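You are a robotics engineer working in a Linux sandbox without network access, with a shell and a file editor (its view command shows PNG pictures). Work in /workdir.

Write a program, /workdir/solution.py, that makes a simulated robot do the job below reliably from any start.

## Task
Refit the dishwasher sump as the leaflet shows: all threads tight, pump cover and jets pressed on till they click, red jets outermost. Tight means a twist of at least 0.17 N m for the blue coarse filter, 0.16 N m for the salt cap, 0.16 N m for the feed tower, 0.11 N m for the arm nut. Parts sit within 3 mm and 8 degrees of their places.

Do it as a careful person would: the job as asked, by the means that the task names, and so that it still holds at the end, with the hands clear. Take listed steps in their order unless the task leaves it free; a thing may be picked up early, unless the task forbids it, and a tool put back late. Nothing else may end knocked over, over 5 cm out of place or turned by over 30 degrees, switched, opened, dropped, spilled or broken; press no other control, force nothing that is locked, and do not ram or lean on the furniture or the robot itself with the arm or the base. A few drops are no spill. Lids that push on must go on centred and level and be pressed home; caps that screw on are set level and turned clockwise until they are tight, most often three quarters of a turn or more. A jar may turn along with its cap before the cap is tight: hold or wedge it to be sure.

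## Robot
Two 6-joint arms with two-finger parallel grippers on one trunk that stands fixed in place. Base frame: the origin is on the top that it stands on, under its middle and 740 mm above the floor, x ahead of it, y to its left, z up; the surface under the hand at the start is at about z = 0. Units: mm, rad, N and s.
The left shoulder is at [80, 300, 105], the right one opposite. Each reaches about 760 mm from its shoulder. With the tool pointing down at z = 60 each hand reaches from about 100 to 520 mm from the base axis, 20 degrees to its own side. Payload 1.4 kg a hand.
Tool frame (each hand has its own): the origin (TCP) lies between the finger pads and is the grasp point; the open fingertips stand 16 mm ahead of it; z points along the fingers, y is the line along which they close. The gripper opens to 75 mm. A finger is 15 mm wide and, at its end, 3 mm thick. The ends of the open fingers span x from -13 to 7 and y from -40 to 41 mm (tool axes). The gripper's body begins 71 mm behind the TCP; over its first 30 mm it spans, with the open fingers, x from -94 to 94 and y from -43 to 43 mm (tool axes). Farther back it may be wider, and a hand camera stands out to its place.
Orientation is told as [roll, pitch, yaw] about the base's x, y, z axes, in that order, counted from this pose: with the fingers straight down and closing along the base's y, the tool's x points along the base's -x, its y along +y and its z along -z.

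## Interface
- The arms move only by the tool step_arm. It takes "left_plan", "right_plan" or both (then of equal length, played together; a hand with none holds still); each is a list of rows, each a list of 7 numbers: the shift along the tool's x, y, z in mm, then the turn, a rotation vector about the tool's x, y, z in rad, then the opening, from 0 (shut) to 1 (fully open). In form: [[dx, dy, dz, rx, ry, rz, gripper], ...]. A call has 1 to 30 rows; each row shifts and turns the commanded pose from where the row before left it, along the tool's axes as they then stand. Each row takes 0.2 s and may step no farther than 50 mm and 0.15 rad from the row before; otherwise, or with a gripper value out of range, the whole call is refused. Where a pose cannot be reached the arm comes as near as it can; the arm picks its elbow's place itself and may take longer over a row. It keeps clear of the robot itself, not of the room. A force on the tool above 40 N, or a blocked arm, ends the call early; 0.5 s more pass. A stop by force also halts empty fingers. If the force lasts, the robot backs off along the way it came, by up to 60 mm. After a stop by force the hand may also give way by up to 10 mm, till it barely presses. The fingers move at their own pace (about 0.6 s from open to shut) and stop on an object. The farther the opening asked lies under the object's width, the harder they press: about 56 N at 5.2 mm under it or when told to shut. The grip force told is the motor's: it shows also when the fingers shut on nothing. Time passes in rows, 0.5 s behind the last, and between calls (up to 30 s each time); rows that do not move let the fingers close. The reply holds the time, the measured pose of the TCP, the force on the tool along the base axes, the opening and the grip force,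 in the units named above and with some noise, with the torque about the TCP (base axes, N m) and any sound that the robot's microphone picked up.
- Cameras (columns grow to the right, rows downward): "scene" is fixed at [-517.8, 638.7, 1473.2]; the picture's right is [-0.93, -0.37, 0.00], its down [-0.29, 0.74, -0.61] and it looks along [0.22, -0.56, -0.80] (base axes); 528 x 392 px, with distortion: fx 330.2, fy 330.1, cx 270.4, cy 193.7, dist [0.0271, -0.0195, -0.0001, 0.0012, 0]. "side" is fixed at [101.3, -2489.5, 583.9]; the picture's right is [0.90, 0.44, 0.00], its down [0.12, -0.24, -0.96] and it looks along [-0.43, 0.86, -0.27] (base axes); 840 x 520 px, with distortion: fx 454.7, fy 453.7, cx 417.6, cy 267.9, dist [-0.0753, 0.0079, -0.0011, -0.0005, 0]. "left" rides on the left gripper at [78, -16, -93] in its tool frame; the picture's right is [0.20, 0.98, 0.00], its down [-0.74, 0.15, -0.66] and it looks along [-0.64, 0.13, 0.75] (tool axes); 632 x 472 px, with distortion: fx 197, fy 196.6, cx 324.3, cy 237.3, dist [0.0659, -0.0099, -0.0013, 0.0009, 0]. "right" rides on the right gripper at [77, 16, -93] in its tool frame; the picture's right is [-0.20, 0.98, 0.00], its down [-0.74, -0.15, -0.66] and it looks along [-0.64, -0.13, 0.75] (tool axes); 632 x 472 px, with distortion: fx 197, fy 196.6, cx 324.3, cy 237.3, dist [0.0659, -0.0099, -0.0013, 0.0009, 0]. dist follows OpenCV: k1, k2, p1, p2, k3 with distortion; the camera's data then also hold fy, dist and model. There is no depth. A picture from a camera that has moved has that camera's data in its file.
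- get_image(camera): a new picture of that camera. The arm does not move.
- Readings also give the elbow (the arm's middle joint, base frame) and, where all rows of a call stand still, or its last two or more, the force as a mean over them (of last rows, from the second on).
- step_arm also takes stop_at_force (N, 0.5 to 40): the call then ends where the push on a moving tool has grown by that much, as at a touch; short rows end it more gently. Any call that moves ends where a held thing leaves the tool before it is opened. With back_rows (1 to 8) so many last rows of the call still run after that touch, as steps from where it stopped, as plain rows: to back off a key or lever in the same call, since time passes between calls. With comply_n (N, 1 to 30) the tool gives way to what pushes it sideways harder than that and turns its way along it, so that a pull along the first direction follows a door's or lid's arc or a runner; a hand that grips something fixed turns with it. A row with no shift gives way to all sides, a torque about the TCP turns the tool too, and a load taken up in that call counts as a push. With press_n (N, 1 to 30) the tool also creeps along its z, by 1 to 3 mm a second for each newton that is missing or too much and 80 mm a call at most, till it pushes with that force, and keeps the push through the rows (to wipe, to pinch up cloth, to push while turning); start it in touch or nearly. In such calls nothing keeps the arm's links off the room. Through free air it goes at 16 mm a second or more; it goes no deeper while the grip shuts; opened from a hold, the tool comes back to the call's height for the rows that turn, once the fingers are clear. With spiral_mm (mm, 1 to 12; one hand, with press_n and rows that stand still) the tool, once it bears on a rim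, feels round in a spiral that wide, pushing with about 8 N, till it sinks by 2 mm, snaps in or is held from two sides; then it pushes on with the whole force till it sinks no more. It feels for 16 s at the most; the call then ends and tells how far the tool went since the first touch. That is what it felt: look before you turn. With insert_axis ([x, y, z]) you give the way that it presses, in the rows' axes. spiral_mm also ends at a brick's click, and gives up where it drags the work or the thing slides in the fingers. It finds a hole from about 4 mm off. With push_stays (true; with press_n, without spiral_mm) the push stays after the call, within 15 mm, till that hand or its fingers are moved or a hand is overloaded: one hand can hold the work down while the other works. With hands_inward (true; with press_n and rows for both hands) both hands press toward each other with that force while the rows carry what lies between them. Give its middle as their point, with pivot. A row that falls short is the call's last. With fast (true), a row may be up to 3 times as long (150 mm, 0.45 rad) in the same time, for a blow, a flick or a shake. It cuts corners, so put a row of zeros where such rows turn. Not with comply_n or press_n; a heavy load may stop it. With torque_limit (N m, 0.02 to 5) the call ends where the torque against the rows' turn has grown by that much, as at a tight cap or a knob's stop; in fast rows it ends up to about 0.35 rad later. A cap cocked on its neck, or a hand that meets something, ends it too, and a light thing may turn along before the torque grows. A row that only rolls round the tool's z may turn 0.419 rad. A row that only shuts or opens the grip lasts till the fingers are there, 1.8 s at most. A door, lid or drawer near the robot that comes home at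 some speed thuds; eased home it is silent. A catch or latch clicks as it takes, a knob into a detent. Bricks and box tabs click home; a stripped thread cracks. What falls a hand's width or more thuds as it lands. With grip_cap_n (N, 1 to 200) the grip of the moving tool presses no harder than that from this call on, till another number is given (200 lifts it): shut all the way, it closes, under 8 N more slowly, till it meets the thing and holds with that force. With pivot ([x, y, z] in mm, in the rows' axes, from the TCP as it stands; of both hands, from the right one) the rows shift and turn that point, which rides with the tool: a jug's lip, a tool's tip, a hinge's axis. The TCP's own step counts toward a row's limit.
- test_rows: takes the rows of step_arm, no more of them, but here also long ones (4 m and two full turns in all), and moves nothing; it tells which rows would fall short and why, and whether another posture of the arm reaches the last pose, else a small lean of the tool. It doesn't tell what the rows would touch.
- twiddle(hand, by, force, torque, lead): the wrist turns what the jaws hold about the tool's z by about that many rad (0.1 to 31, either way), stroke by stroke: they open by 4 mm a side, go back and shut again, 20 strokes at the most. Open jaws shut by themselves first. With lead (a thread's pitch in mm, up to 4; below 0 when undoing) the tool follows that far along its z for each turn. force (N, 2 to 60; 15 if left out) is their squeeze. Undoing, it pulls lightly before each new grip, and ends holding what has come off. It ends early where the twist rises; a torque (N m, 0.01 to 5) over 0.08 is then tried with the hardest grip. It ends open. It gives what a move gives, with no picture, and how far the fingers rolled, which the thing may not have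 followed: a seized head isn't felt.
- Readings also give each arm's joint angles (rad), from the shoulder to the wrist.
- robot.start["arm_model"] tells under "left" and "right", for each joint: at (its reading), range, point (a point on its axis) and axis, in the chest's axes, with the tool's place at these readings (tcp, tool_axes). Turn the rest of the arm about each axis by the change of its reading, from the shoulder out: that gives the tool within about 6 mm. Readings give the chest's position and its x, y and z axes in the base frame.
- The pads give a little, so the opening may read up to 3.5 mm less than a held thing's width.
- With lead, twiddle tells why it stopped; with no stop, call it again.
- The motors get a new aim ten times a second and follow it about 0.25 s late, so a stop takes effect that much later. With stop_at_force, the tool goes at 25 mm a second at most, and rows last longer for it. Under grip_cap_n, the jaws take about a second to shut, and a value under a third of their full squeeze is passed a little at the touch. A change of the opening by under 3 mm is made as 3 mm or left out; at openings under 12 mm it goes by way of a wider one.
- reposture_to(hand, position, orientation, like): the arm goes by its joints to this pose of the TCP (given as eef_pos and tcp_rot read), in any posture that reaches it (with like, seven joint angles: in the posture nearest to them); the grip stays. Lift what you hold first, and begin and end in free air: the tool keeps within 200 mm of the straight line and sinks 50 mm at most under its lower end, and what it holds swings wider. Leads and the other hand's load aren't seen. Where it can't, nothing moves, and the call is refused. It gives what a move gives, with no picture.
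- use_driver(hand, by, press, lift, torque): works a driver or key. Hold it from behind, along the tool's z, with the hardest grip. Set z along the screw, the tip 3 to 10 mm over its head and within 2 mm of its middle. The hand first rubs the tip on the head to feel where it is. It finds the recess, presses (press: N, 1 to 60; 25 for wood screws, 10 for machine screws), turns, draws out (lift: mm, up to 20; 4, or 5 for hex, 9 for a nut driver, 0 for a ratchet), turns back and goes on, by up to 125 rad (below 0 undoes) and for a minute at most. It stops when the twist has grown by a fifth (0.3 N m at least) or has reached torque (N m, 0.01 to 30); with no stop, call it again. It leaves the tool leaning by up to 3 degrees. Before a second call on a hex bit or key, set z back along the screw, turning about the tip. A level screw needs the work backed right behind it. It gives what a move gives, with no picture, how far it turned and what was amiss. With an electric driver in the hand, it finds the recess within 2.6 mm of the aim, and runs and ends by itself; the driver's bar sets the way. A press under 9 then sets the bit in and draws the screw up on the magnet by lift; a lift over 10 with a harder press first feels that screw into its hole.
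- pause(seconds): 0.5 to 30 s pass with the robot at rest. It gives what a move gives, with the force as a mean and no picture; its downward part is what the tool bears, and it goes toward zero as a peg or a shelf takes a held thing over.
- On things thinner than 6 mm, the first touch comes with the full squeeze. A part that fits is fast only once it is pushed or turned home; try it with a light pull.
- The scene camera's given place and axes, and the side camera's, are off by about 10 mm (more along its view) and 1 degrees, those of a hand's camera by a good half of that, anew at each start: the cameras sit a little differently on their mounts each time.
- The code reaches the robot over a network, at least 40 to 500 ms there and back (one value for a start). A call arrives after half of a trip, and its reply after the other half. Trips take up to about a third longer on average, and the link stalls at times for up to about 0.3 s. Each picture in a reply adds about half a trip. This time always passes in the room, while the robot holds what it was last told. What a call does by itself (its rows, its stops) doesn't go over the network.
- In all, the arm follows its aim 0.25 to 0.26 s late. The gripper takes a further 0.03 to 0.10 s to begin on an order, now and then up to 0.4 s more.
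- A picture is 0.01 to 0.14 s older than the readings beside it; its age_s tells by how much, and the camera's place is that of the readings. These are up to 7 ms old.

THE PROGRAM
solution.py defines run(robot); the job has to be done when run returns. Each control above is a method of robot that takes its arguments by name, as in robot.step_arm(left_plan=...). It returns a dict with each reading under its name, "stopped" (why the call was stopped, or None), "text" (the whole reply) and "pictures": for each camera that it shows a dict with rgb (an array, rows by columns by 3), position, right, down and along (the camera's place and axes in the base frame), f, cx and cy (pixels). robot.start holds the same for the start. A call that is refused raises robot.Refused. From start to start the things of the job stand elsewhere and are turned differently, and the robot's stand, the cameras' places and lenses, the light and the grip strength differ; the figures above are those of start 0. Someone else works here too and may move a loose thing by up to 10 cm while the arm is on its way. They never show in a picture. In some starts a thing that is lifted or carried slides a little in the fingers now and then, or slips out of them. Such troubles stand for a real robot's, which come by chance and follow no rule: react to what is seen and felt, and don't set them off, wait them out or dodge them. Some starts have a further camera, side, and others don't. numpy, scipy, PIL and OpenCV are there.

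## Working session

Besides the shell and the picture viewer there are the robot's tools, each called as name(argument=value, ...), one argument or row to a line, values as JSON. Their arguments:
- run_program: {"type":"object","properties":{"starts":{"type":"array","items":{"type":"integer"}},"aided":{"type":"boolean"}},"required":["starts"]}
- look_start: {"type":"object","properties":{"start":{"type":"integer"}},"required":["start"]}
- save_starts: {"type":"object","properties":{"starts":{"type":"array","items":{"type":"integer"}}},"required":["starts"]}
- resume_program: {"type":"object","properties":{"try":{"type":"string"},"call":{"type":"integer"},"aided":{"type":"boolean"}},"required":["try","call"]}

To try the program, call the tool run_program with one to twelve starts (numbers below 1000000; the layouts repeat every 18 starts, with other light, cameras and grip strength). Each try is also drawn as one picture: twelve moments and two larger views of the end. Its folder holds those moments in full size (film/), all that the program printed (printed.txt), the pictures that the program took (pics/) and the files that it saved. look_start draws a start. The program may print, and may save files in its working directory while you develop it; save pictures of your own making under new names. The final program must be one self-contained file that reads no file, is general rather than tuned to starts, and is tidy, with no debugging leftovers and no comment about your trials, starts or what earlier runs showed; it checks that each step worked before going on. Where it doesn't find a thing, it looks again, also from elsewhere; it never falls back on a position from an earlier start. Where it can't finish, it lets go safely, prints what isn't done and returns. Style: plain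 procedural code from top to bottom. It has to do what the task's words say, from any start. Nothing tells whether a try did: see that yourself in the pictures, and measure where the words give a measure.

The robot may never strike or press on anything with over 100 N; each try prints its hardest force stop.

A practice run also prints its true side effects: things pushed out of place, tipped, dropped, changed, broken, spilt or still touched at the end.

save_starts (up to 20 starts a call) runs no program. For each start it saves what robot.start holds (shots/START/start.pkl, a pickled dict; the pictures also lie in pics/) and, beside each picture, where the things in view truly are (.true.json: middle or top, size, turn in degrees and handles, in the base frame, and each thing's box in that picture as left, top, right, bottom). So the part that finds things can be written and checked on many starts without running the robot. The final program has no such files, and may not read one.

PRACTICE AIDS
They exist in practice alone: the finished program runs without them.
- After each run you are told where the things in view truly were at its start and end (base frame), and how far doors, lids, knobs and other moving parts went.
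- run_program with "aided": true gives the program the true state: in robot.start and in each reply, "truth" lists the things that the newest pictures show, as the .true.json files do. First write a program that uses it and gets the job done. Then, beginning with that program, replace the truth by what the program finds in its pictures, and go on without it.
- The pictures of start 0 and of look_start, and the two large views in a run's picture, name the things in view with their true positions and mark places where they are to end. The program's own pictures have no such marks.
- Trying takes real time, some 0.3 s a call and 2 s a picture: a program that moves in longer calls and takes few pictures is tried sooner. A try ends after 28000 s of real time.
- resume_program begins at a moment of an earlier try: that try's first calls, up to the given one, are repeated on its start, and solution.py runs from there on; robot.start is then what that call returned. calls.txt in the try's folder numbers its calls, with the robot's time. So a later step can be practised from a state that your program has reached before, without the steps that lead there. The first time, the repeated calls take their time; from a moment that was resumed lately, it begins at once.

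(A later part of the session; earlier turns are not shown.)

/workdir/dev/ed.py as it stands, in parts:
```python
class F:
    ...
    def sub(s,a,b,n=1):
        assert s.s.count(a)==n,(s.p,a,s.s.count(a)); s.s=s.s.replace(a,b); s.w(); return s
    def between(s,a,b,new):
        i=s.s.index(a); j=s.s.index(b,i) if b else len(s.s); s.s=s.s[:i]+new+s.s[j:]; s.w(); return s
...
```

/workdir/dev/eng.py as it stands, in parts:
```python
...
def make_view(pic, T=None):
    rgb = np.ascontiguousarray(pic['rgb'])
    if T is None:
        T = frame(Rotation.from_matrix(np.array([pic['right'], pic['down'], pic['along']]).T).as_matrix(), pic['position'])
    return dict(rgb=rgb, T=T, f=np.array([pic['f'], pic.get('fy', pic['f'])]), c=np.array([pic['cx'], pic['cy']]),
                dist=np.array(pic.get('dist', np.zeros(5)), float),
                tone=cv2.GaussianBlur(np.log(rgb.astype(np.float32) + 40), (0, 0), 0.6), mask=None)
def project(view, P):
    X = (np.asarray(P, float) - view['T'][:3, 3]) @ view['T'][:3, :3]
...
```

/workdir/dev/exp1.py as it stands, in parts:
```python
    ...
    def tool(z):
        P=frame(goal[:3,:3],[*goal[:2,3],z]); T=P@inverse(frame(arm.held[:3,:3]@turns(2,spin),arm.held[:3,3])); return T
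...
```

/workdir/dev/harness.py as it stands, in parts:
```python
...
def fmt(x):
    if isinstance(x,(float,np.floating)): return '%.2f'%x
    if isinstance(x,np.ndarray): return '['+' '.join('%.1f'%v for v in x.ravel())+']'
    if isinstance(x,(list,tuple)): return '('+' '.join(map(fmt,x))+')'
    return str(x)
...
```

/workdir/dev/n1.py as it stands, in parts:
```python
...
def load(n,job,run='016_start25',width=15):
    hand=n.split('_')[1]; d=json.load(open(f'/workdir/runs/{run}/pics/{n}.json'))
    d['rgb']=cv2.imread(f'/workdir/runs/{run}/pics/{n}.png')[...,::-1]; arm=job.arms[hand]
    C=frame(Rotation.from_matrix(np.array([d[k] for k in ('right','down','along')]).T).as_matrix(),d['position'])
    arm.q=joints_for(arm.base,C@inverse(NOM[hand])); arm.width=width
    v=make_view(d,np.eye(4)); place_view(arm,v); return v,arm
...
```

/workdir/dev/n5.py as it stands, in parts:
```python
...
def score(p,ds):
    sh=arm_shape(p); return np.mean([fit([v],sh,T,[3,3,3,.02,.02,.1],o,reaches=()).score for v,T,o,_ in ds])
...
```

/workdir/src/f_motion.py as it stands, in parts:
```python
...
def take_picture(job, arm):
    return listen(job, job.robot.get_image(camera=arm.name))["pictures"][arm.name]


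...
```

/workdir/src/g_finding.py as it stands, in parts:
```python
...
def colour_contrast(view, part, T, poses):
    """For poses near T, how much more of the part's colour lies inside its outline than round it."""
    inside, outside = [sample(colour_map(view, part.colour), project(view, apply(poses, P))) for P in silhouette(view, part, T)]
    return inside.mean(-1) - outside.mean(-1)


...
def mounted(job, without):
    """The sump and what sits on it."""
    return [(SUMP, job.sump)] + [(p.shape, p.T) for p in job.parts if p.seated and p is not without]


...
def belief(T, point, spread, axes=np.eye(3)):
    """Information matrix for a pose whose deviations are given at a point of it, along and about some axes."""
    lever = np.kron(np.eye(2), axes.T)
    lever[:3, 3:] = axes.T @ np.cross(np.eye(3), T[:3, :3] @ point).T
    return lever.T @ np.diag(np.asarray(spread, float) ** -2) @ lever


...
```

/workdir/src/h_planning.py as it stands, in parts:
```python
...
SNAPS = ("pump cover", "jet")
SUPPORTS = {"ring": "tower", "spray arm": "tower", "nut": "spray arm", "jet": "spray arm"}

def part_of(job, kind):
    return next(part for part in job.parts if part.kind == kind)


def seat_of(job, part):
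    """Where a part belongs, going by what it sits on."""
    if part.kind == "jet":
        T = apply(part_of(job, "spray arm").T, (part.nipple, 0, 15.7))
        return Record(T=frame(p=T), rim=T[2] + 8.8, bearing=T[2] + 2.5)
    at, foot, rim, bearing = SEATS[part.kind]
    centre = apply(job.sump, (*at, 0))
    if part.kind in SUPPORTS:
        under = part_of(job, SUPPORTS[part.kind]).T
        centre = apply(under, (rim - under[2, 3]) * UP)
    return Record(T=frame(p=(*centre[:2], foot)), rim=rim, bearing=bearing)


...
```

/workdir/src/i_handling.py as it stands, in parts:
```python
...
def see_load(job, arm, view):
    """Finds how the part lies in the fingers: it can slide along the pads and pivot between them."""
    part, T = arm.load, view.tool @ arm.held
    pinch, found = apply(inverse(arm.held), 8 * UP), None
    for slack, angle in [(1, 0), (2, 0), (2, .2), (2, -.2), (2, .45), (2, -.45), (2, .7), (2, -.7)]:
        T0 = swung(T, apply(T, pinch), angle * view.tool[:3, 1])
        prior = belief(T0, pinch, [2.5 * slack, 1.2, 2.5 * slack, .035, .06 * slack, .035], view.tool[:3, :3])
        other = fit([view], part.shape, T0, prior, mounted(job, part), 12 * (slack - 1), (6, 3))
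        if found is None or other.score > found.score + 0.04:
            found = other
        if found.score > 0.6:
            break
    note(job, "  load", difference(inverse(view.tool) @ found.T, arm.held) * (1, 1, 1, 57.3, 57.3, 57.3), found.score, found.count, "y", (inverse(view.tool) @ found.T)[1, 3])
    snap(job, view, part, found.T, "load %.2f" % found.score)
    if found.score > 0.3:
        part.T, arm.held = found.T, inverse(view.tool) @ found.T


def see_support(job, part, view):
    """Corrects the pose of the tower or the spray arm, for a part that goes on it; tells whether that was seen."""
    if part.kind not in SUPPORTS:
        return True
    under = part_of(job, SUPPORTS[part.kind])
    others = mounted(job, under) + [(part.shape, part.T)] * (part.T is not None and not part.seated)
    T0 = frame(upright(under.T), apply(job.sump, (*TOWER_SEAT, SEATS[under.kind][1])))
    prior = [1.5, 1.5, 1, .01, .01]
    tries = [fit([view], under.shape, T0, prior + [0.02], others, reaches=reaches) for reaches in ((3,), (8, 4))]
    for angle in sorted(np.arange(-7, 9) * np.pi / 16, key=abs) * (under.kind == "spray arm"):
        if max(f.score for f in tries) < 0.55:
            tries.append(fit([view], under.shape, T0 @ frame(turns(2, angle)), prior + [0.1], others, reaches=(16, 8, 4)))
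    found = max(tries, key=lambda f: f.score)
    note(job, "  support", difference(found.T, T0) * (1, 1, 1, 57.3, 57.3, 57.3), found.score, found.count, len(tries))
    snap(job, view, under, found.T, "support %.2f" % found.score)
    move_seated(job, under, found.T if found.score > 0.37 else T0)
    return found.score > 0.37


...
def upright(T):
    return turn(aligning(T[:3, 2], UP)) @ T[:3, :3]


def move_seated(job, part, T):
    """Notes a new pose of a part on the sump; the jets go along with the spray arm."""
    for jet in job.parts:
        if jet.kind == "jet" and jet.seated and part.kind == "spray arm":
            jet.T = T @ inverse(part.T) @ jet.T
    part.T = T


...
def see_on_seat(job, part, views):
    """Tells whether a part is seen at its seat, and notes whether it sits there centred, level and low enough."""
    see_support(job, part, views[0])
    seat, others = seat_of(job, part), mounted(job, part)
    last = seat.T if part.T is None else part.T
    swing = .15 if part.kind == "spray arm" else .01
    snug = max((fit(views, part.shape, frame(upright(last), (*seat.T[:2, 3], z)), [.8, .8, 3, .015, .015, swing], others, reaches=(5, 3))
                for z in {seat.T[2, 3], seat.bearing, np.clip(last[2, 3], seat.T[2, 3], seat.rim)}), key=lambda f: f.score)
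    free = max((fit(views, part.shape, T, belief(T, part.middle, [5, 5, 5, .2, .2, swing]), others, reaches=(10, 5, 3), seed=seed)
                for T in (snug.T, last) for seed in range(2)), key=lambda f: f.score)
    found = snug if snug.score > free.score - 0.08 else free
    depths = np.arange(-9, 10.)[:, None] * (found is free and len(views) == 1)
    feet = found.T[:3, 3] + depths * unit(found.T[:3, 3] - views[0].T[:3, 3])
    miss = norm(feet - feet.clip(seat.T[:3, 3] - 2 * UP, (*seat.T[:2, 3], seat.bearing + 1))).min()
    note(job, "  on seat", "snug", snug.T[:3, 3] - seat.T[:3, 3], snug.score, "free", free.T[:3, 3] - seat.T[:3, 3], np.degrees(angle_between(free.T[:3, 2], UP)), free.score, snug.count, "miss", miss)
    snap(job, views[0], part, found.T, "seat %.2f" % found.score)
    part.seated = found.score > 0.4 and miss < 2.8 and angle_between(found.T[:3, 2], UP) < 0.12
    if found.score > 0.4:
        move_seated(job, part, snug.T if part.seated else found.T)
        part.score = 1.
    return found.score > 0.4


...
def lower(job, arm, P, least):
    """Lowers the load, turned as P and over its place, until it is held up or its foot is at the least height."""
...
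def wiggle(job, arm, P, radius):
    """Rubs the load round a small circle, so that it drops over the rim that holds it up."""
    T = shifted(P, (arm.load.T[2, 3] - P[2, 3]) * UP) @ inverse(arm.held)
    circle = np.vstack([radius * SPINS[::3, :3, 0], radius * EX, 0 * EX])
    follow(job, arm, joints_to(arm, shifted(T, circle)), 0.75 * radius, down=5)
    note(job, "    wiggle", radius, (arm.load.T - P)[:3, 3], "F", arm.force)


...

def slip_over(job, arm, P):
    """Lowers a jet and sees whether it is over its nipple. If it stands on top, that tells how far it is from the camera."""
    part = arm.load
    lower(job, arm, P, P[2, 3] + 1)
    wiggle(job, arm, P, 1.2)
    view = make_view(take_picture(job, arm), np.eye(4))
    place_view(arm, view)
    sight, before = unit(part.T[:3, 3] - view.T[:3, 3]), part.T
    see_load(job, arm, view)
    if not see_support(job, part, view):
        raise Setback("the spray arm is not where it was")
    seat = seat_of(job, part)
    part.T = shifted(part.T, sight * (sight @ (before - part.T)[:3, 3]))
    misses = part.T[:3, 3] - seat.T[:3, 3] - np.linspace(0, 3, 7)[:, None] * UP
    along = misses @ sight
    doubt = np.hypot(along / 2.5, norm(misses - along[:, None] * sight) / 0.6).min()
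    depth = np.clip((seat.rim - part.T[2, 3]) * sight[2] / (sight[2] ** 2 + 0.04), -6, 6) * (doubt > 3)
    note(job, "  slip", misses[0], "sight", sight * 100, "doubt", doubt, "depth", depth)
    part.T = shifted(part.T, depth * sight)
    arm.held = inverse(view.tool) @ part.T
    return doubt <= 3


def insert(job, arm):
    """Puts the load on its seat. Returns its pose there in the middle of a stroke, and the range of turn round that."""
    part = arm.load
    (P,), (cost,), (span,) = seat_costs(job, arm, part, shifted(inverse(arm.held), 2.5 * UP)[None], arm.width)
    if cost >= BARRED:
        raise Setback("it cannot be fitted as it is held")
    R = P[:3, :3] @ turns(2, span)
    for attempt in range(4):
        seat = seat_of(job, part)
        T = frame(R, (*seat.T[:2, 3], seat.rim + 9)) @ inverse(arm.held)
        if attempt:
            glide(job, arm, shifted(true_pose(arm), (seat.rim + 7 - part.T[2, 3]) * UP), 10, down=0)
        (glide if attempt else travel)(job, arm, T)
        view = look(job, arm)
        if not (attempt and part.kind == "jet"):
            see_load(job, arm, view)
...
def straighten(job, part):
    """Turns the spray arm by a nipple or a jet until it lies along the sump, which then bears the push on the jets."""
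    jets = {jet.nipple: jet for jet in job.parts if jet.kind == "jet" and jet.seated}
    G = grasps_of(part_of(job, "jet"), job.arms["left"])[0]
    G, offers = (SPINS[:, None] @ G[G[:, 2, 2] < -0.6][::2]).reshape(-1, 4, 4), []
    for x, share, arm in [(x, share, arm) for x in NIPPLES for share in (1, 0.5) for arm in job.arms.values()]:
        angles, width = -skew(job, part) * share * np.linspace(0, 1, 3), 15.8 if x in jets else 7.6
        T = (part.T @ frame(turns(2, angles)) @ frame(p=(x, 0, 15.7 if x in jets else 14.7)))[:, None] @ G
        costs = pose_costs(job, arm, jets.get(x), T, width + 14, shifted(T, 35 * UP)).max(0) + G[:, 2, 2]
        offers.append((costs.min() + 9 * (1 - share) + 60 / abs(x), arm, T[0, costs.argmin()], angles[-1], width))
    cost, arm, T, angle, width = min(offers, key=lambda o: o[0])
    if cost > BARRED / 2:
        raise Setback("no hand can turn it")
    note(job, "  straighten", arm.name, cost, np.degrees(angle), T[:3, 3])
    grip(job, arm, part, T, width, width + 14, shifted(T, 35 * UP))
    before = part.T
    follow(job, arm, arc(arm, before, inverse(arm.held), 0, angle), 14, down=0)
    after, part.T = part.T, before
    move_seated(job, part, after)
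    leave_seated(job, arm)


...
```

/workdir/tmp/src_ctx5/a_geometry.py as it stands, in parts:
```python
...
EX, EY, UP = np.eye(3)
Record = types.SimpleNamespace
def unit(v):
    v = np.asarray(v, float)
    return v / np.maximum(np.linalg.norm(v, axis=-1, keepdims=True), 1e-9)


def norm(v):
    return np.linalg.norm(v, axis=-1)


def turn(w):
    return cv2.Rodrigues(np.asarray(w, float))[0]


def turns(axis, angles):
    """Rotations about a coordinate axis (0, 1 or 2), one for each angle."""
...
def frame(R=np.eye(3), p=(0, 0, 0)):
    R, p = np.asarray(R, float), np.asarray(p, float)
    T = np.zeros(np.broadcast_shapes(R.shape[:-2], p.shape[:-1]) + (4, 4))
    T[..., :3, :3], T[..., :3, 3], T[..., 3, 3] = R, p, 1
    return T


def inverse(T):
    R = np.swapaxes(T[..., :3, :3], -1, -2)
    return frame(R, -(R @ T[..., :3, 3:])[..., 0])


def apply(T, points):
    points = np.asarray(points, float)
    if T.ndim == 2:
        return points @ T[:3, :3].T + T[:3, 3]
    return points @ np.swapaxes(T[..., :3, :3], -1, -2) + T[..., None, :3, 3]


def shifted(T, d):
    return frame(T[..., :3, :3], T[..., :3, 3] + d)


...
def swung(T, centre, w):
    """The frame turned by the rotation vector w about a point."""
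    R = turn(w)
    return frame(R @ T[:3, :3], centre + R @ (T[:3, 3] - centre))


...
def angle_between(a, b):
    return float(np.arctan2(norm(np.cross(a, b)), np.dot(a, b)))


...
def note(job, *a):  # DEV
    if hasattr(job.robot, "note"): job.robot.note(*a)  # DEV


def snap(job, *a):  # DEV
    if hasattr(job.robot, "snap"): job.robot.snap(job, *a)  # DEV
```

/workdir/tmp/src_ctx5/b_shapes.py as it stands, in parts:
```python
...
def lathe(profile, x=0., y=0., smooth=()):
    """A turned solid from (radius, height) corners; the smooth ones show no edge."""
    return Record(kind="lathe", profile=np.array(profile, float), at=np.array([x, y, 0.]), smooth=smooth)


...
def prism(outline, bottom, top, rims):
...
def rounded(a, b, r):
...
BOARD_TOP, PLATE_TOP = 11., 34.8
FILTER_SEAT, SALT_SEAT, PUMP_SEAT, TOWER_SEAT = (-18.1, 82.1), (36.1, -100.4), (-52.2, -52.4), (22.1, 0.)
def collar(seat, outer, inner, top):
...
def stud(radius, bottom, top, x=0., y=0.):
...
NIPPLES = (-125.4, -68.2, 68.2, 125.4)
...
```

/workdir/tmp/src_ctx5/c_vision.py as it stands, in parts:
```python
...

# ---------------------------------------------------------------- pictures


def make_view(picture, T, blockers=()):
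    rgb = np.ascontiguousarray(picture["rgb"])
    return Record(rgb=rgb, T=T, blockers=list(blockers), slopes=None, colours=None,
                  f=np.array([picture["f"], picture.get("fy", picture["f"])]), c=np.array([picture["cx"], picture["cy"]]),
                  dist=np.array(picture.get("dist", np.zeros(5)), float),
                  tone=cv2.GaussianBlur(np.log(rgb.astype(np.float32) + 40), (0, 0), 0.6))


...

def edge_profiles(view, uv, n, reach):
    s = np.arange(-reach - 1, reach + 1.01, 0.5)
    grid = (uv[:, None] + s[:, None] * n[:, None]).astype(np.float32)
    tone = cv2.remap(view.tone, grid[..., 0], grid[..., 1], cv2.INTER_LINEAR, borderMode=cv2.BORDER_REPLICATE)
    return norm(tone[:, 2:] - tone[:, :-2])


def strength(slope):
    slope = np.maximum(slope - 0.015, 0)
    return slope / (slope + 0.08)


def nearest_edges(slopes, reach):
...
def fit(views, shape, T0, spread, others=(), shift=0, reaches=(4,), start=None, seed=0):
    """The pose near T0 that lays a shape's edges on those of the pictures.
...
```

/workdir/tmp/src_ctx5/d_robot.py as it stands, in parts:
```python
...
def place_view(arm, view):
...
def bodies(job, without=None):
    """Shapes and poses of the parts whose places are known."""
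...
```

```bash
cd /workdir; cp -r src tmp/src_ctx6; cat > dev/o1.py <<'E'
from n1 import *
import glob,c_vision
old=c_vision.edge_profiles
def lin(view,uv,n,reach):
    if reach>2: return old(view,uv,n,reach)
    s=np.arange(-reach-1,reach+1.01,0.5); grid=(uv[:,None]+s[:,None]*n[:,None]).astype(np.float32)
    if not hasattr(view,'lin'): view.lin=cv2.GaussianBlur((view.rgb.astype(np.float32)/255)**2.2,(0,0),.6)
    t=cv2.remap(view.lin,grid[...,0],grid[...,1],cv2.INTER_LINEAR,borderMode=cv2.BORDER_REPLICATE)
    return norm((t[:,2:]-t[:,:-2])/(2.2*(t.mean(1,keepdims=True)+.03)))
res={}
for d in sorted(glob.glob('/workdir/runs/015_start*')):
    run=os.path.basename(d)
    names=sorted([os.path.basename(f)[:-4] for f in glob.glob(d+'/pics/*.png')],key=lambda n:int(n.split('_')[0])); names=[n for n in names if int(n.split('_')[0])>0]
    L=open(d+'/log.txt').read().split('\n'); last=None; cur=None
    for l in L:
        m=re.search(r'p(\d+) seat',l)
        if m: last=int(m[1])
        if l.startswith('PART'): prev,cur=cur,l[5:].split(' call')[0]
        if l.startswith('KEEP') and last and cur:
            job=pickle.load(open(f'{d}/job{l.split()[1]}.pkl','rb')); job.robot=None
            p=next(p for p in job.parts if p.name==cur)
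            v,arm=load(names[last-1],job,run,2*p.shape[0].profile[:,0].max()+10); T0=seat_of(job,p).T; T0=frame(upright(p.T),T0[:3,3]); out=[]
            for ep in (old,lin):
                c_vision.edge_profiles=ep
                f=fit([v],SUMP,job.sump,[3,3,3,.015,.015,.015],bodies(job),0,(6,3))
                T=f.T@inverse(job.sump)@T0
                g=fit([v],p.shape,T,[6,6,6,.01,.01,.05],mounted(job,p),0,(4,3))
                s=unit(apply(T,p.middle)-v.T[:3,3]); out+=[f.score,g.score,(g.T-T)[:3,3]@s]
            res.setdefault(cur,[]).append(out); last=None
np.set_printoptions(precision=2)
for k,r in res.items():
    r=np.array(r); print('%-14s'%k,len(r),'old',r[:,:2].mean(0),'%.1f +- %.1f'%(np.median(r[:,2]),r[:,2].std()),' lin',r[:,3:5].mean(0),'%.1f +- %.1f'%(np.median(r[:,5]),r[:,5].std()))
E
cd dev; time python o1.py
```

```text
flat sieve     12 old [0.66 0.59] 0.3 +- 0.6  lin [0.61 0.58] 0.3 +- 0.8
salt strainer  12 old [0.68 0.81] -0.5 +- 0.3  lin [0.64 0.81] -0.3 +- 0.2
impeller       12 old [0.63 0.68] -0.6 +- 0.8  lin [0.6 0.7] 1.4 +- 0.9
fine filter    10 old [0.68 0.61] 0.2 +- 0.8  lin [0.65 0.54] -0.7 +- 0.8
pump cover     10 old [0.66 0.55] 1.6 +- 1.4  lin [0.65 0.57] 2.6 +- 1.2
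salt cap       10 old [0.71 0.64] 2.4 +- 0.9  lin [0.7  0.63] 1.8 +- 0.8
coarse filter  9 old [0.71 0.55] 2.0 +- 1.1  lin [0.67 0.59] 0.8 +- 1.1
feed tower     9 old [0.7 0.5] 2.0 +- 1.4  lin [0.68 0.53] 2.0 +- 1.4
bearing ring   9 old [0.74 0.62] 2.1 +- 2.4  lin [0.74 0.62] -0.2 +- 1.2
spray arm      8 old [0.7 0.6] -0.4 +- 1.4  lin [0.7  0.62] -0.9 +- 1.9
real	0m12.765s
user	0m13.344s
sys	0m0.176s
```

```bash
cd /workdir; python - <<'E'
import sys; sys.path.insert(0,'dev')
from ed import *
f=F('src/c_vision.py')
f.sub('''                  tone=cv2.GaussianBlur(np.log(rgb.astype(np.float32) + 40), (0, 0), 0.6))''',
'''                  tone=cv2.GaussianBlur(np.log(rgb.astype(np.float32) + 40), (0, 0), 0.6),
                  light=cv2.GaussianBlur((rgb.astype(np.float32) / 255) ** GAMMA, (0, 0), 0.6))''')
f.sub('''# ---------------------------------------------------------------- pictures

''','''# ---------------------------------------------------------------- pictures

GAMMA = 2.2

''')
f.between('def edge_profiles','def strength','''def edge_profiles(view, uv, n, reach):
    """Slopes across edge points. Short profiles are taken in linear light, where blur does not shift an edge."""
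    s = np.arange(-reach - 1, reach + 1.01, 0.5)
    grid = (uv[:, None] + s[:, None] * n[:, None]).astype(np.float32)
    values = cv2.remap(view.tone if reach > 2 else view.light, grid[..., 0], grid[..., 1], cv2.INTER_LINEAR,
                       borderMode=cv2.BORDER_REPLICATE)
    if reach <= 2:
        values = values / (GAMMA * (values.mean(1, keepdims=True) + 0.03))
    return norm(values[:, 2:] - values[:, :-2])


''')
E
cat dev/ed.py; grep -n "def edge_profiles" -A14 src/c_vision.py; python - <<'E'
import json,glob
d=json.load(open(glob.glob('/workdir/shots/0/pics/*scene*.true.json')[0]))
for t in (d if isinstance(d,list) else d.get('things',d)): print(t['name'],t['size'],t.get('tilt'))
E
```

```text
class F:
    def __init__(s,f): s.p='/workdir/'+f; s.s=open(s.p).read()
    def sub(s,a,b,n=1):
        assert s.s.count(a)==n,(s.p,a,s.s.count(a)); s.s=s.s.replace(a,b); s.w(); return s
    def between(s,a,b,new):
        i=s.s.index(a); j=s.s.index(b,i) if b else len(s.s); s.s=s.s[:i]+new+s.s[j:]; s.w(); return s
    def w(s): open(s.p,'w').write(s.s)
137:def edge_profiles(view, uv, n, reach):
138-    """Slopes across edge points. Short profiles are taken in linear light, where blur does not shift an edge."""
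139-    s = np.arange(-reach - 1, reach + 1.01, 0.5)
140-    grid = (uv[:, None] + s[:, None] * n[:, None]).astype(np.float32)
141-    values = cv2.remap(view.tone if reach > 2 else view.light, grid[..., 0], grid[..., 1], cv2.INTER_LINEAR,
142-                       borderMode=cv2.BORDER_REPLICATE)
143-    if reach <= 2:
144-        values = values / (GAMMA * (values.mean(1, keepdims=True) + 0.03))
145-    return norm(values[:, 2:] - values[:, :-2])
146-
147-
148-def strength(slope):
149-    slope = np.maximum(slope - 0.015, 0)
150-    return slope / (slope + 0.08)
151-
pump impeller [34.0, 34.0, 27.0] 0
flat sieve [104.0, 104.0, 16.0] 0
fine filter [46.0, 46.0, 42.0] 0
salt strainer [36.0, 36.0, 25.0] 0
spray arm [296.0, 46.0, 25.0] 0
pump cover [51.0, 51.0, 33.0] 0
blue coarse filter [50.0, 50.0, 52.0] 0
salt cap [52.0, 52.0, 31.0] 0
feed tower [36.0, 36.0, 104.0] 91
arm nut [30.0, 30.0, 20.0] 0
red jet [16.0, 16.0, 18.0] 0
green jet [16.0, 16.0, 18.0] 0
green jet [16.0, 16.0, 18.0] 0
red jet [16.0, 16.0, 18.0] 180
dishwasher sump [284.0, 188.0, 42.0] 0Traceback (most recent call last):
  File "<stdin>", line 3, in <module>
KeyError: 'size'
```

```bash
cd /workdir; cat > dev/o2.py <<'E'
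from n1 import *
import glob
data=[]
for d in sorted(glob.glob('/workdir/runs/015_start*')):
    run=os.path.basename(d)
    names=sorted([os.path.basename(f)[:-4] for f in glob.glob(d+'/pics/*.png')],key=lambda n:int(n.split('_')[0])); names=[n for n in names if int(n.split('_')[0])>0]
    L=open(d+'/log.txt').read().split('\n'); last=None; cur=None
    for l in L:
        m=re.search(r'p(\d+) seat',l)
        if m: last=int(m[1])
        if l.startswith('PART'): prev,cur=cur,l[5:].split(' call')[0]
        if l.startswith('KEEP') and last and cur:
            job=pickle.load(open(f'{d}/job{l.split()[1]}.pkl','rb')); job.robot=None
            p=next(p for p in job.parts if p.name==cur)
            v,arm=load(names[last-1],job,run,2*p.shape[0].profile[:,0].max()+10); T0=seat_of(job,p).T; T0=frame(upright(p.T),T0[:3,3])
            f=fit([v],SUMP,job.sump,[3,3,3,.015,.015,.015],bodies(job),0,(6,3))
            data.append(Record(v=v,S=f.T,rel=inverse(job.sump)@T0,kind=p.kind,all=bodies(job),others=mounted(job,p),count=f.count)); last=None
def descend(p,score,steps=(.4,.25,.15),after=None):
    b0=score(p)
    for step in steps:
        for k in p:
            xs=np.array([-1,0,1])*step*1.5
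            ys=[score({**p,k:p[k]+x}) for x in xs]; c=np.polyfit(xs,ys,2)
            if np.ptp(ys)>5e-4: p[k]+=np.clip(-c[1]/2/c[0],xs[0],xs[2]) if c[0]<0 else xs[np.argmax(ys)]
        if after: after(p)
    print('%.3f %.3f'%(b0,score(p)),{k:round(float(x),2) for k,x in p.items()},flush=True)
def sump(p):
    def col(seat,o,i,t): return lathe([(o,p['pt']),(o,t),(i,t),(i,p['pt'])],*seat)
    return [prism(rounded(p['a'],p['b'],p['r']),p['bt'],31,[0]),prism(rounded(p['a2'],p['b2'],p['r2']),BOARD_TOP,p['pt'],[1]),
      col(FILTER_SEAT,p['fo'],p['fi'],p['ft']),col(SALT_SEAT,p['so'],p['si'],p['st']),col(PUMP_SEAT,p['po'],p['pi'],p['ptt']),stud(p['tr'],p['pt'],p['tt'],*TOWER_SEAT),stud(2.9,p['pt'],52.5,*PUMP_SEAT)]
P=dict(a=94,b=142,r=31,bt=11,a2=90.3,b2=138.3,r2=27.3,pt=34.8,fo=26.4,fi=23.4,ft=49.6,so=21.9,si=18.2,st=47.8,po=21.9,pi=19.1,ptt=45.9,tr=12.9,tt=47.5)
if sys.argv[1]=='sump':
    ds=data[::3]
    def after(p):
        for d in ds: d.S=fit([d.v],sump(p),d.S,[3,3,3,.015,.015,.015],d.all,reaches=()).T
    descend(P,lambda p:np.mean([fit([d.v],sump(p),d.S,[3,3,3,.015,.015,.015],d.all,reaches=()).score for d in ds]),after=after)
else:
  for kind in SEATS:
    ds=[d for d in data if d.kind==kind]
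    if not ds or kind=='spray arm': continue
    s=SHAPES[kind][0]; pr=s.profile
    for d in ds:
        d.T=fit([d.v],SHAPES[kind],d.S@d.rel,[.4,.4,.4,.004,.004,.05],d.others,0,(3,)).T
    p={**{'r%g'%r:r for r in sorted(set(pr[:,0])) if r>0},**{'z%g'%z:z for z in sorted(set(pr[:,1])) if z>0}}
    def shape(p): return [lathe([(p.get('r%g'%r,0),p.get('z%g'%z,0)) for r,z in pr],smooth=s.smooth)]
    print(kind,end=' '); descend(p,lambda p:np.mean([fit([d.v],shape(p),d.S@d.rel,[.25,.25,.15,.003,.003,.05],d.others,reaches=(),start=d.T).score for d in ds]))
E
cd dev; (time python o2.py sump) 2>&1 > ../tmp/o2a.txt & python o2.py parts; wait; cat ../tmp/o2a.txt
```

```text
sieve 0.557 0.583 {'r27': 27.14, 'r29.8': 29.65, 'r52.5': 52.23, 'z1.8': 2.18, 'z15.6': 15.72}
strainer 0.804 0.832 {'r14.8': 15.02, 'r18.2': 18.13, 'z3.8': 3.78, 'z24.6': 24.91}
impeller 0.648 0.683 {'r7': 6.98, 'r17.1': 17.0, 'z3.4': 3.21, 'z26.8': 25.98}
fine filter 0.525 0.563 {'r20': 20.55, 'r23.1': 22.98, 'z7.8': 7.32, 'z34': 33.77, 'z41.8': 42.11}
pump cover 0.418 0.616 {'r22.3': 22.3, 'r24.2': 23.16, 'r25.7': 25.43, 'z30': 31.01, 'z33.1': 33.61}
salt cap 0.528 0.626 {'r9.3': 9.0, 'r22.5': 22.5, 'r24.6': 24.12, 'r26.5': 26.17, 'z27': 27.0, 'z28.6': 29.23, 'z31.3': 31.28}
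coarse filter 0.457 0.542 {'r19': 19.0, 'r25.2': 25.24, 'z41.1': 40.7, 'z51.7': 50.56}
tower 0.383 0.413 {'r8.1': 8.01, 'r13.1': 13.1, 'r15.3': 14.94, 'r17.1': 17.09, 'r18.5': 18.24, 'z12': 12.0, 'z15.2': 15.25, 'z22.9': 23.58, 'z58.3': 58.32, 'z62.4': 62.06, 'z103.8': 102.84}
ring 0.442 0.491 {'r8.4': 9.44, 'r16.2': 16.22, 'z8.5': 8.86}

real	1m35.604s
user	1m33.955s
sys	0m1.007s
0.664 0.701 {'a': 93.87, 'b': 142.28, 'r': 30.4, 'bt': 11.97, 'a2': 90.24, 'b2': 138.37, 'r2': 26.81, 'pt': 34.24, 'fo': 27.03, 'fi': 23.01, 'ft': 50.55, 'so': 22.11, 'si': 18.21, 'st': 47.55, 'po': 22.01, 'pi': 19.02, 'ptt': 46.05, 'tr': 13.15, 'tt': 47.32}
```

```bash
cd /workdir; python - <<'E'
import sys; sys.path.insert(0,'dev')
from ed import *
f=F('src/b_shapes.py')
f.between('SUMP = [','NIPPLES','''SUMP = [prism(rounded(93.9, 142.2, 30.5), 11.9, 31, [0]), prism(rounded(90.2, 138.4, 26.9), BOARD_TOP, 34.4, [1]),
        collar(FILTER_SEAT, 27, 23, 50.5), collar(SALT_SEAT, 22.1, 18.2, 47.6), collar(PUMP_SEAT, 22, 19, 46.1),
        stud(13.1, PLATE_TOP, 47.4, *TOWER_SEAT), stud(2.9, PLATE_TOP, 52.5, *PUMP_SEAT)]

''')
E
cd dev; python o2.py parts
```

```text
sieve 0.577 0.605 {'r27': 27.14, 'r29.8': 29.65, 'r52.5': 52.22, 'z1.8': 2.07, 'z15.6': 15.59}
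strainer 0.810 0.833 {'r14.8': 15.0, 'r18.2': 18.12, 'z3.8': 3.47, 'z24.6': 24.65}
impeller 0.658 0.689 {'r7': 6.98, 'r17.1': 17.03, 'z3.4': 2.97, 'z26.8': 25.91}
fine filter 0.528 0.565 {'r20': 20.55, 'r23.1': 23.01, 'z7.8': 7.52, 'z34': 33.63, 'z41.8': 41.98}
pump cover 0.408 0.624 {'r22.3': 22.3, 'r24.2': 23.15, 'r25.7': 25.42, 'z30': 30.55, 'z33.1': 33.14}
salt cap 0.515 0.614 {'r9.3': 8.98, 'r22.5': 22.5, 'r24.6': 24.1, 'r26.5': 26.17, 'z27': 27.0, 'z28.6': 29.04, 'z31.3': 31.08}
coarse filter 0.460 0.555 {'r19': 19.0, 'r25.2': 25.26, 'z41.1': 40.86, 'z51.7': 50.57}
tower 0.419 0.478 {'r8.1': 8.08, 'r13.1': 13.1, 'r15.3': 15.07, 'r17.1': 17.14, 'r18.5': 18.36, 'z12': 12.0, 'z15.2': 14.58, 'z22.9': 23.43, 'z58.3': 57.79, 'z62.4': 61.63, 'z103.8': 102.6}
ring 0.474 0.536 {'r8.4': 9.37, 'r16.2': 16.13, 'z8.5': 8.85}
```

```bash
cd /workdir; python - <<'E'
import sys; sys.path.insert(0,'dev')
from ed import *
f=F('src/b_shapes.py')
f.between('NIPPLES = ','# The right hand','''NIPPLES, WING_TOP = (-125.4, -68.1, 68.1, 125.4), 15.5
WING = np.array([(12, -18.1), (140.2, -12), (148.1, -5.6), (148.1, 5.6), (140.2, 12), (12, 18.1)])
SHAPES = {
    "sieve": [lathe([(27.1, 0), (52.2, 0), (52.2, 2), (29.7, 2), (29.7, 15.6), (27.1, 15.6), (27.1, 0)], smooth=[6])],
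    "strainer": [lathe([(0, 0), (18.1, 0), (18.1, 24.7), (15, 24.7), (15, 3.6), (0, 3.6)])],
    "impeller": [lathe([(0, 0), (17, 0), (17, 3.1), (7, 3.1), (7, 26.3), (0, 26.3)])],
    "fine filter": [lathe([(20.5, 0), (23, 0), (23, 7.6), (23, 33.8), (23, 42), (20.5, 42), (20.5, 33.8), (20.5, 7.6), (20.5, 0)],
                          smooth=[8])],
    "pump cover": [lathe([(0, 30), (22.3, 30), (22.3, 0), (25.4, 0), (25.4, 30.5), (23.2, 33.1), (0, 33.1)])],
    "salt cap": [lathe([(0, 27), (22.5, 27), (22.5, 0), (26.2, 0), (26.2, 29), (24.1, 31.1), (9, 31.1), (0, 31.1)])],
    "coarse filter": [lathe([(0, 0), (19, 0), (19, 41.1), (25.2, 41.1), (25.2, 51.1), (0, 51.1)])],
    "tower": [lathe([(0, 12), (13.1, 12), (13.1, 0), (18.3, 0), (18.3, 14.8), (15.1, 23.4), (15.1, 58), (17.1, 58),
                     (17.1, 61.9), (8.1, 61.9), (8.1, 103.1), (0, 103.1)], smooth=[1])],
    "ring": [lathe([(9.3, 0), (16.1, 0), (16.1, 8.8), (9.3, 8.8), (9.3, 0)], smooth=[4])],
    "spray arm": [lathe([(8.2, 0), (23, 0), (23, 18.4), (8.2, 18.4), (8.2, 0)], smooth=[4]),
                  prism(WING, 3.6, WING_TOP, [0, 1]), prism(-WING, 3.6, WING_TOP, [0, 1])]
                 + [stud(3.9, WING_TOP, 24.6, x) for x in NIPPLES],
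    "nut": [lathe([(0, 15), (8.3, 15), (8.3, 0), (15.3, 0), (15.3, 16.7), (12.3, 20.1), (0, 20.1)])],
    "jet": [lathe([(0, 10), (4.2, 10), (4.2, 0), (7.9, 0), (7.9, 13.4), (4.1, 18), (1.4, 18), (1.4, 12), (0, 12)], smooth=[1, 7])],
}

''')
E
cat > dev/o3.py <<'E'
from n1 import *
import glob
exec("def descend"+open('o2.py').read().split("def descend")[1].split("def sump")[0])
job=pickle.load(open('/workdir/runs/017_start25/job1164.pkl','rb')); job.robot=None
for p in job.parts: p.shape=SHAPES[p.kind]
names=sorted([os.path.basename(f)[:-4] for f in glob.glob('/workdir/runs/017_start25/pics/*.png')],key=lambda n:int(n.split('_')[0]))
names=[n for n in names if int(n.split('_')[0])>717]
L=open('/workdir/runs/017_start25/log.txt').read().split('\n')
sa=part_of(job,'spray arm'); nut=part_of(job,'nut'); jets=[p for p in job.parts if p.kind=='jet' and p.seated]; print([j.nipple for j in jets])
ds=[]; dn=[]; ims=[]
for l in L:
    m=re.search(r'p(\d+) support.*true \[4.*119.0\] tilt 0 yaw (\S+)',l)
    if m and int(m[1])>8:
        v,arm=load(names[int(m[1])-1],job,'017_start25',20)
        T0=frame(turns(2,np.radians(float(m[2]))),apply(job.sump,(*TOWER_SEAT,106))); others=mounted(job,sa)[:-2]
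        if T0[:3,0]@sa.T[:3,0]<0: T0=T0@frame(turns(2,np.pi))
        f=max([fit([v],sa.shape,T0,[3,3,3,.02,.02,.1],others,reaches=r) for r in ((8,4),(16,8,4))],key=lambda f:f.score)
        if f.score<.5: continue
        T=f.T@frame(p=(0,0,19)); g=fit([v],nut.shape,T,[.3,.3,1,.003,.003,.01],[(sa.shape,f.T)],reaches=(3,))
        if g.score>.35: dn.append(Record(v=v,T=g.T,o=[(sa.shape,f.T)]))
        for j in jets[:1+(int(m[1])>111)]:
            T=f.T@frame(p=(j.nipple,0,WING_TOP)); g=fit([v],j.shape,T,[.5,.5,.5,.003,.003,.01],[(sa.shape[:3],f.T)],reaches=(3,))
            print(m[1],arm.name,'%.2f'%f.score,f.count,'jet %.2f'%g.score,g.count,fmt((inverse(T)@g.T)[:3,3]),'d %d'%norm(T[:3,3]-v.T[:3,3]))
            if g.score>.45 and g.count>25: ds.append(Record(v=v,T=g.T,o=[(sa.shape[:3],f.T)],h=arm.name))
for kind,dd in (('jet',[d for d in ds if d.h=='left']),('jet',[d for d in ds if d.h=='right']),('nut',dn)):
    s=SHAPES[kind][0]; pr=s.profile
    p={**{'r%g'%r:r for r in sorted(set(pr[:,0])) if r>0},**{'z%g'%z:z for z in sorted(set(pr[:,1])) if z>0}}
    def shape(p): return [lathe([(p.get('r%g'%r,0),p.get('z%g'%z,0)) for r,z in pr],smooth=s.smooth)]
    print(kind,len(dd),end=' '); descend(p,lambda p:np.mean([fit([d.v],shape(p),d.T,[.4,.4,.4,.003,.003,.05],d.o,reaches=()).score for d in dd[:14]]),(.25,.15,.1))
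E
cd dev; time python o3.py
```

```text
[-68.2, 68.2]
9 right 0.64 320 jet 0.18 73 [0.4 0.1 0.3] d 132
11 right 0.63 306 jet 0.64 70 [0.2 -0.3 0.6] d 143
17 left 0.56 297 jet 0.56 58 [-0.1 -0.2 0.6] d 225
19 left 0.55 301 jet 0.54 58 [-0.1 -0.3 0.7] d 225
21 left 0.53 302 jet 0.54 58 [-0.1 -0.2 0.7] d 223
23 left 0.56 306 jet 0.52 58 [-0.1 -0.2 0.7] d 220
28 left 0.61 251 jet 0.49 52 [-0.2 -0.1 0.5] d 311
34 left 0.52 300 jet 0.64 56 [0.0 -0.2 0.8] d 235
39 left 0.61 249 jet 0.55 54 [-0.1 -0.2 0.4] d 310
45 left 0.59 297 jet 0.56 58 [-0.2 -0.2 0.7] d 224
47 left 0.59 302 jet 0.55 58 [-0.1 -0.3 0.7] d 219
49 left 0.53 308 jet 0.53 58 [-0.1 -0.2 0.7] d 217
51 left 0.56 302 jet 0.53 58 [-0.1 -0.3 0.7] d 218
55 left 0.60 251 jet 0.51 52 [-0.0 -0.2 0.3] d 310
61 left 0.59 296 jet 0.54 58 [-0.1 -0.2 0.6] d 235
63 left 0.57 299 jet 0.56 57 [-0.1 -0.2 0.6] d 231
65 left 0.54 302 jet 0.55 57 [-0.1 -0.2 0.5] d 228
67 left 0.55 301 jet 0.50 57 [-0.1 -0.2 0.7] d 230
72 left 0.60 251 jet 0.52 52 [-0.1 -0.2 0.3] d 308
78 left 0.58 292 jet 0.55 58 [-0.2 -0.2 0.7] d 234
80 left 0.59 302 jet 0.55 57 [-0.1 -0.2 0.6] d 229
82 left 0.57 298 jet 0.55 57 [-0.1 -0.2 0.7] d 227
84 left 0.55 310 jet 0.60 56 [-0.0 -0.1 0.8] d 227
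88 left 0.60 249 jet 0.54 54 [-0.1 -0.2 0.4] d 307
94 left 0.60 300 jet 0.58 58 [-0.2 -0.2 0.7] d 218
96 left 0.55 302 jet 0.52 58 [-0.1 -0.2 0.6] d 213
98 left 0.55 307 jet 0.55 58 [-0.1 -0.2 0.7] d 216
100 left 0.56 303 jet 0.58 58 [-0.0 -0.3 0.6] d 219
104 left 0.61 249 jet 0.55 52 [-0.1 -0.2 0.4] d 308
118 right 0.57 287 jet 0.62 64 [-0.0 -0.2 1.0] d 167
118 right 0.57 287 jet 0.70 55 [0.0 -0.2 0.8] d 283
124 right 0.54 282 jet 0.61 64 [0.2 -0.2 0.9] d 167
124 right 0.54 282 jet 0.67 55 [0.1 -0.1 0.6] d 280
126 right 0.52 252 jet 0.62 61 [0.3 -0.1 0.6] d 193
126 right 0.52 252 jet 0.63 53 [0.0 -0.2 0.2] d 312
128 right 0.53 258 jet 0.58 63 [0.4 -0.1 0.5] d 190
128 right 0.53 258 jet 0.68 54 [0.2 -0.0 0.5] d 302
130 right 0.62 273 jet 0.64 63 [0.3 -0.3 0.5] d 173
130 right 0.62 273 jet 0.62 54 [0.2 -0.1 0.5] d 271
jet 27 0.569 0.629 {'r1.4': 2.15, 'r4.1': 3.63, 'r4.2': 4.2, 'r7.9': 7.92, 'z10': 10.0, 'z12': 12.0, 'z13.4': 14.08, 'z18': 18.58}
jet 11 0.650 0.704 {'r1.4': 1.83, 'r4.1': 3.8, 'r4.2': 4.2, 'r7.9': 7.94, 'z10': 10.0, 'z12': 12.0, 'z13.4': 14.15, 'z18': 18.38}
nut 34 0.560 0.605 {'r8.3': 8.3, 'r12.3': 11.89, 'r15.3': 15.52, 'z15': 15.0, 'z16.7': 17.3, 'z20.1': 20.27}
real	0m13.351s
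user	0m13.189s
sys	0m0.177s
```

```bash
cd /workdir; python - <<'E'
import sys; sys.path.insert(0,'dev')
from ed import *
f=F('src/b_shapes.py')
f.between('    "nut": [lathe','}','''    "nut": [lathe([(0, 15), (8.3, 15), (8.3, 0), (15.4, 0), (15.4, 17.2), (12, 20.2), (0, 20.2)])],
    "jet": [lathe([(0, 10), (4.2, 10), (4.2, 0), (7.93, 0), (7.93, 13.9), (3.8, 18.2), (1.9, 18.2), (1.9, 12), (0, 12)],
                  smooth=[1, 7])],
''')
f=F('src/h_planning.py')
f.sub('''SUPPORTS = {''','''# The height of a jet's foot on the spray arm, and the angle by which that arm tips on its bearing.
JET_FOOT, PLAY = 16., 0.06
SUPPORTS = {''')
f.sub("(part.nipple, 0, 15.7))","(part.nipple, 0, JET_FOOT))").sub("rim=T[2] + 8.8","rim=T[2] + 8.6")
f=F('src/i_handling.py')
f.sub("15.7 if x in jets else 14.7","JET_FOOT - 1.3 * (x not in jets)")
f.sub('''        prior = belief(T0, pinch, [2.5 * slack, 1.2, 2.5 * slack, .035, .06 * slack, .035], view.tool[:3, :3])''',
'''        pivoting = 0.002 * min(part.size, 30) * slack
        prior = belief(T0, pinch, [2.5 * slack, 1.2, 2.5 * slack, .03, pivoting, .03], view.tool[:3, :3])''')
f.sub("other.score > found.score + 0.04:","other.score > found.score + max(0.04, 6 / (1 + found.count)):")
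f.sub('''    part.seated = found.score > 0.4 and miss < 2.8 and angle_between(found.T[:3, 2], UP) < 0.12
    if found.score > 0.4:
        move_seated(job, part, snug.T if part.seated else found.T)
        part.score = 1.
    return found.score > 0.4
''','''    seen = found.score > 0.4 and (part.colour == "grey" or max(colour_contrast(v, part, found.T, found.T) for v in views) > 0.15)
    part.seated = seen and miss < 2.8 and angle_between(found.T[:3, 2], UP) < 0.12
    if seen:
        move_seated(job, part, snug.T if part.seated else found.T)
        part.score = 1.
    return seen
''')
f.between('def slip_over','def insert','''def tipped(T, x):
    """The spray arm's pose once a push on the nipple at x has taken up the play of its bearing."""
    return swung(T, apply(T, 9 * UP), PLAY * np.sign(x) * T[:3, 1])


def slip_over(job, arm, P):
    """Lowers a jet and sees whether it is over its nipple. If it stands on top, that tells how far it is from the camera."""
    part, under = arm.load, part_of(job, "spray arm")
    lower(job, arm, P, P[2, 3] - PLAY * abs(part.nipple) - 1)
    wiggle(job, arm, P, 1.2)
    view = make_view(take_picture(job, arm), np.eye(4))
    place_view(arm, view)
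    sight, before = unit(part.T[:3, 3] - view.T[:3, 3]), part.T
    see_load(job, arm, view)
    x, y, _ = apply(inverse(under.T), part.T[:3, 3])
    found = max((fit([view], under.shape, tipped(under.T @ frame(turns(2, angle)), x), [1.5, 1.5, 1.5, .02, .02, .03],
                     mounted(job, under) + [(part.shape, part.T)], reaches=reaches)
                 for angle in (0, y / x) for reaches in ((3,), (10, 5, 3))), key=lambda f: f.score)
    snap(job, view, under, found.T, "tipped %.2f" % found.score)
    if found.score < 0.37:
        return False
    move_seated(job, under, frame(upright(found.T), under.T[:3, 3]))
    foot, depth = apply(found.T, (part.nipple, 0, JET_FOOT)), np.clip(sight @ (before - part.T)[:3, 3], -4, 4)
    misses = part.T[:3, 3] + depth * sight - foot - np.linspace(0, 3, 7)[:, None] * found.T[:3, 2]
    along = misses @ sight
    doubt = np.hypot(along / 2.5, norm(misses - along[:, None] * sight) / 0.6).min()
    if doubt > 3:
        depth = np.clip(depth + (8.6 - misses[0, 2]) * sight[2] / (sight[2] ** 2 + 0.04), -4, 4)
    note(job, "  slip", misses[0], "sight", sight * 100, "doubt", doubt, "depth", depth, "score", found.score, "tilt", np.degrees(angle_between(found.T[:3, 2], UP)))
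    part.T = shifted(part.T, depth * sight)
    arm.held = inverse(view.tool) @ part.T
    return doubt <= 3


''')
f.sub('''    R = P[:3, :3] @ turns(2, span)
    for attempt''','''    R = tipped(part_of(job, "spray arm").T, part.nipple)[:3, :3] @ part_of(job, "spray arm").T[:3, :3].T if part.nipple else np.eye(3)
    R = R @ P[:3, :3] @ turns(2, span)
    for attempt''')
E
grep -n "R = tipped" -B6 -A26 src/i_handling.py
```

```text
319-def insert(job, arm):
320-    """Puts the load on its seat. Returns its pose there in the middle of a stroke, and the range of turn round that."""
321-    part = arm.load
322-    (P,), (cost,), (span,) = seat_costs(job, arm, part, shifted(inverse(arm.held), 2.5 * UP)[None], arm.width)
323-    if cost >= BARRED:
324-        raise Setback("it cannot be fitted as it is held")
325:    R = tipped(part_of(job, "spray arm").T, part.nipple)[:3, :3] @ part_of(job, "spray arm").T[:3, :3].T if part.nipple else np.eye(3)
326-    R = R @ P[:3, :3] @ turns(2, span)
327-    for attempt in range(4):
328-        seat = seat_of(job, part)
329-        T = frame(R, (*seat.T[:2, 3], seat.rim + 9)) @ inverse(arm.held)
330-        if attempt:
331-            glide(job, arm, shifted(true_pose(arm), (seat.rim + 7 - part.T[2, 3]) * UP), 10, down=0)
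332-        (glide if attempt else travel)(job, arm, T)
333-        view = look(job, arm)
334-        if not (attempt and part.kind == "jet"):
335-            see_load(job, arm, view)
336-        see_support(job, part, view)
337-        seat = seat_of(job, part)
338-        P = frame(R, seat.T[:3, 3])
339-        T = shifted(P, (seat.rim + 3.5 - P[2, 3]) * UP) @ inverse(arm.held)
340-        if ease(arm, T) < 0:
341-            raise Setback("it has slid too far in the fingers")
342-        glide(job, arm, T)
343-        settle(job, arm, T, arm.held[:3, 3], 0.8, 5)
344-        note(job, "  hover", (part.T - P)[:3, 3], np.degrees(angle_between(part.T[:3, 2], UP)), "rim", seat.rim - P[2, 3], "bearing", seat.bearing - P[2, 3])
345-        part.seated = (slip_over if part.kind == "jet" else rub_down)(job, arm, P) or clicked(job, part)
346-        allow_drift(job, 0.7)
347-        if part.seated:
348-            return frame(R @ turns(2, -span), (*seat.T[:2, 3], min(part.T[2, 3], seat.bearing))), span
349-    raise Setback("it does not go onto its seat")
350-
351-
```

```bash
cd /workdir; python - <<'E'
import sys; sys.path.insert(0,'dev')
from ed import *
f=F('src/i_handling.py')
f.between('    R = tipped(part_of','    for attempt in range(4)','''    R = P[:3, :3] @ turns(2, span)
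    if part.kind == "jet":
        R = turn(tipping(part_of(job, "spray arm").T, part.nipple)) @ R
''')
f.between('def tipped','def slip_over','''def tipping(T, x):
    """How the spray arm turns from the pose T once a push on the nipple at x has taken up the play of its bearing."""
    return PLAY * np.sign(x) * T[:3, 1]


''')
f.between('    found = max((fit([view], under.shape, tipped','    snap(job, view, under, found.T, "tipped','''    poses = [under.T @ frame(turns(2, angle)) for angle in (0, y / x)]
    found = max((fit([view], under.shape, swung(T, apply(T, 9 * UP), tipping(T, x)), [1.5, 1.5, 1.5, .02, .02, .03],
                     mounted(job, under) + [(part.shape, part.T)], reaches=reaches)
                 for T in poses for reaches in ((3,), (10, 5, 3))), key=lambda f: f.score)
''')
f.sub("if max(f.score for f in tries) < 0.55:","if max(f.score for f in tries) < 0.5:")
E
cat >> tmp/resume.txt <<'E'
E
python - <<'E'
L=open('/workdir/tmp/resume.txt').read().strip().split('\n')
L.insert(1,'for p in job.parts: p.shape=SHAPES[p.kind]')
open('/workdir/tmp/resume.txt','w').write('\n'.join(L)+'\n')
E
cat tmp/resume.txt; cd dev; time python dry.py 7 | tail -5
```

```text
/workdir/runs/015_start25/job568.pkl 717
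for p in job.parts: p.shape=SHAPES[p.kind]
for arm in job.arms.values(): take_readings(arm,start); arm.aim=arm.q; arm.aim_checks=0; arm.opening=arm.width
nut=part_of(job,'nut'); nut.T=seat_of(job,nut).T; nut.seated=nut.fast=True
job.__dict__.setdefault('origin',None); allow_drift(job,1.5)
see_on_seat(job,nut,[look(job,job.arms['left'])]); nut.seated=True
green jet: it does not go onto its seat
green jet: it does not go onto its seat
green jet: it does not go onto its seat
green jet: it does not go onto its seat
green jet: it does not go onto its seat
Traceback (most recent call last):
  File "/workdir/src/j_job.py", line 18, in install
    (fasten if part.seated else bring)(job, part)
    ~~~~~~~~~~~~~~~~~~~~~~~~~~~~~~~~~~^^^^^^^^^^^
  File "/workdir/src/i_handling.py", line 453, in bring
    seat_load(job, arm)
    ~~~~~~~~~^^^^^^^^^^
  File "/workdir/src/i_handling.py", line 430, in seat_load
    P, span = insert(job, arm)
              ~~~~~~^^^^^^^^^^
  File "/workdir/src/i_handling.py", line 351, in insert
    raise Setback("it does not go onto its seat")
d_robot.Setback: it does not go onto its seat

During handling of the above exception, another exception occurred:

Traceback (most recent call last):
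  File "/workdir/dev/dry.py", line 51, in <module>
    try: fit_all(job)
         ~~~~~~~^^^^^
  File "/workdir/src/j_job.py", line 43, in fit_all
    install(job, part)
    ~~~~~~~^^^^^^^^^^^
  File "/workdir/src/j_job.py", line 21, in install
    note(job, "SETBACK", part.name, setback)
    ~~~~^^^^^^^^^^^^^^^^^^^^^^^^^^^^^^^^^^^^
  File "/workdir/src/a_geometry.py", line 140, in note
    if hasattr(job.robot, "note"): job.robot.note(*a)  # DEV
                                   ~~~~~~~~~~~~~~^^^^
  File "/workdir/dev/harness.py", line 22, in note
    if s.sb>10: raise SystemError('too many setbacks')
                ^^^^^^^^^^^^^^^^^^^^^^^^^^^^^^^^^^^^^^
SystemError: too many setbacks

real	1m41.314s
user	2m14.712s
sys	0m0.358s
```

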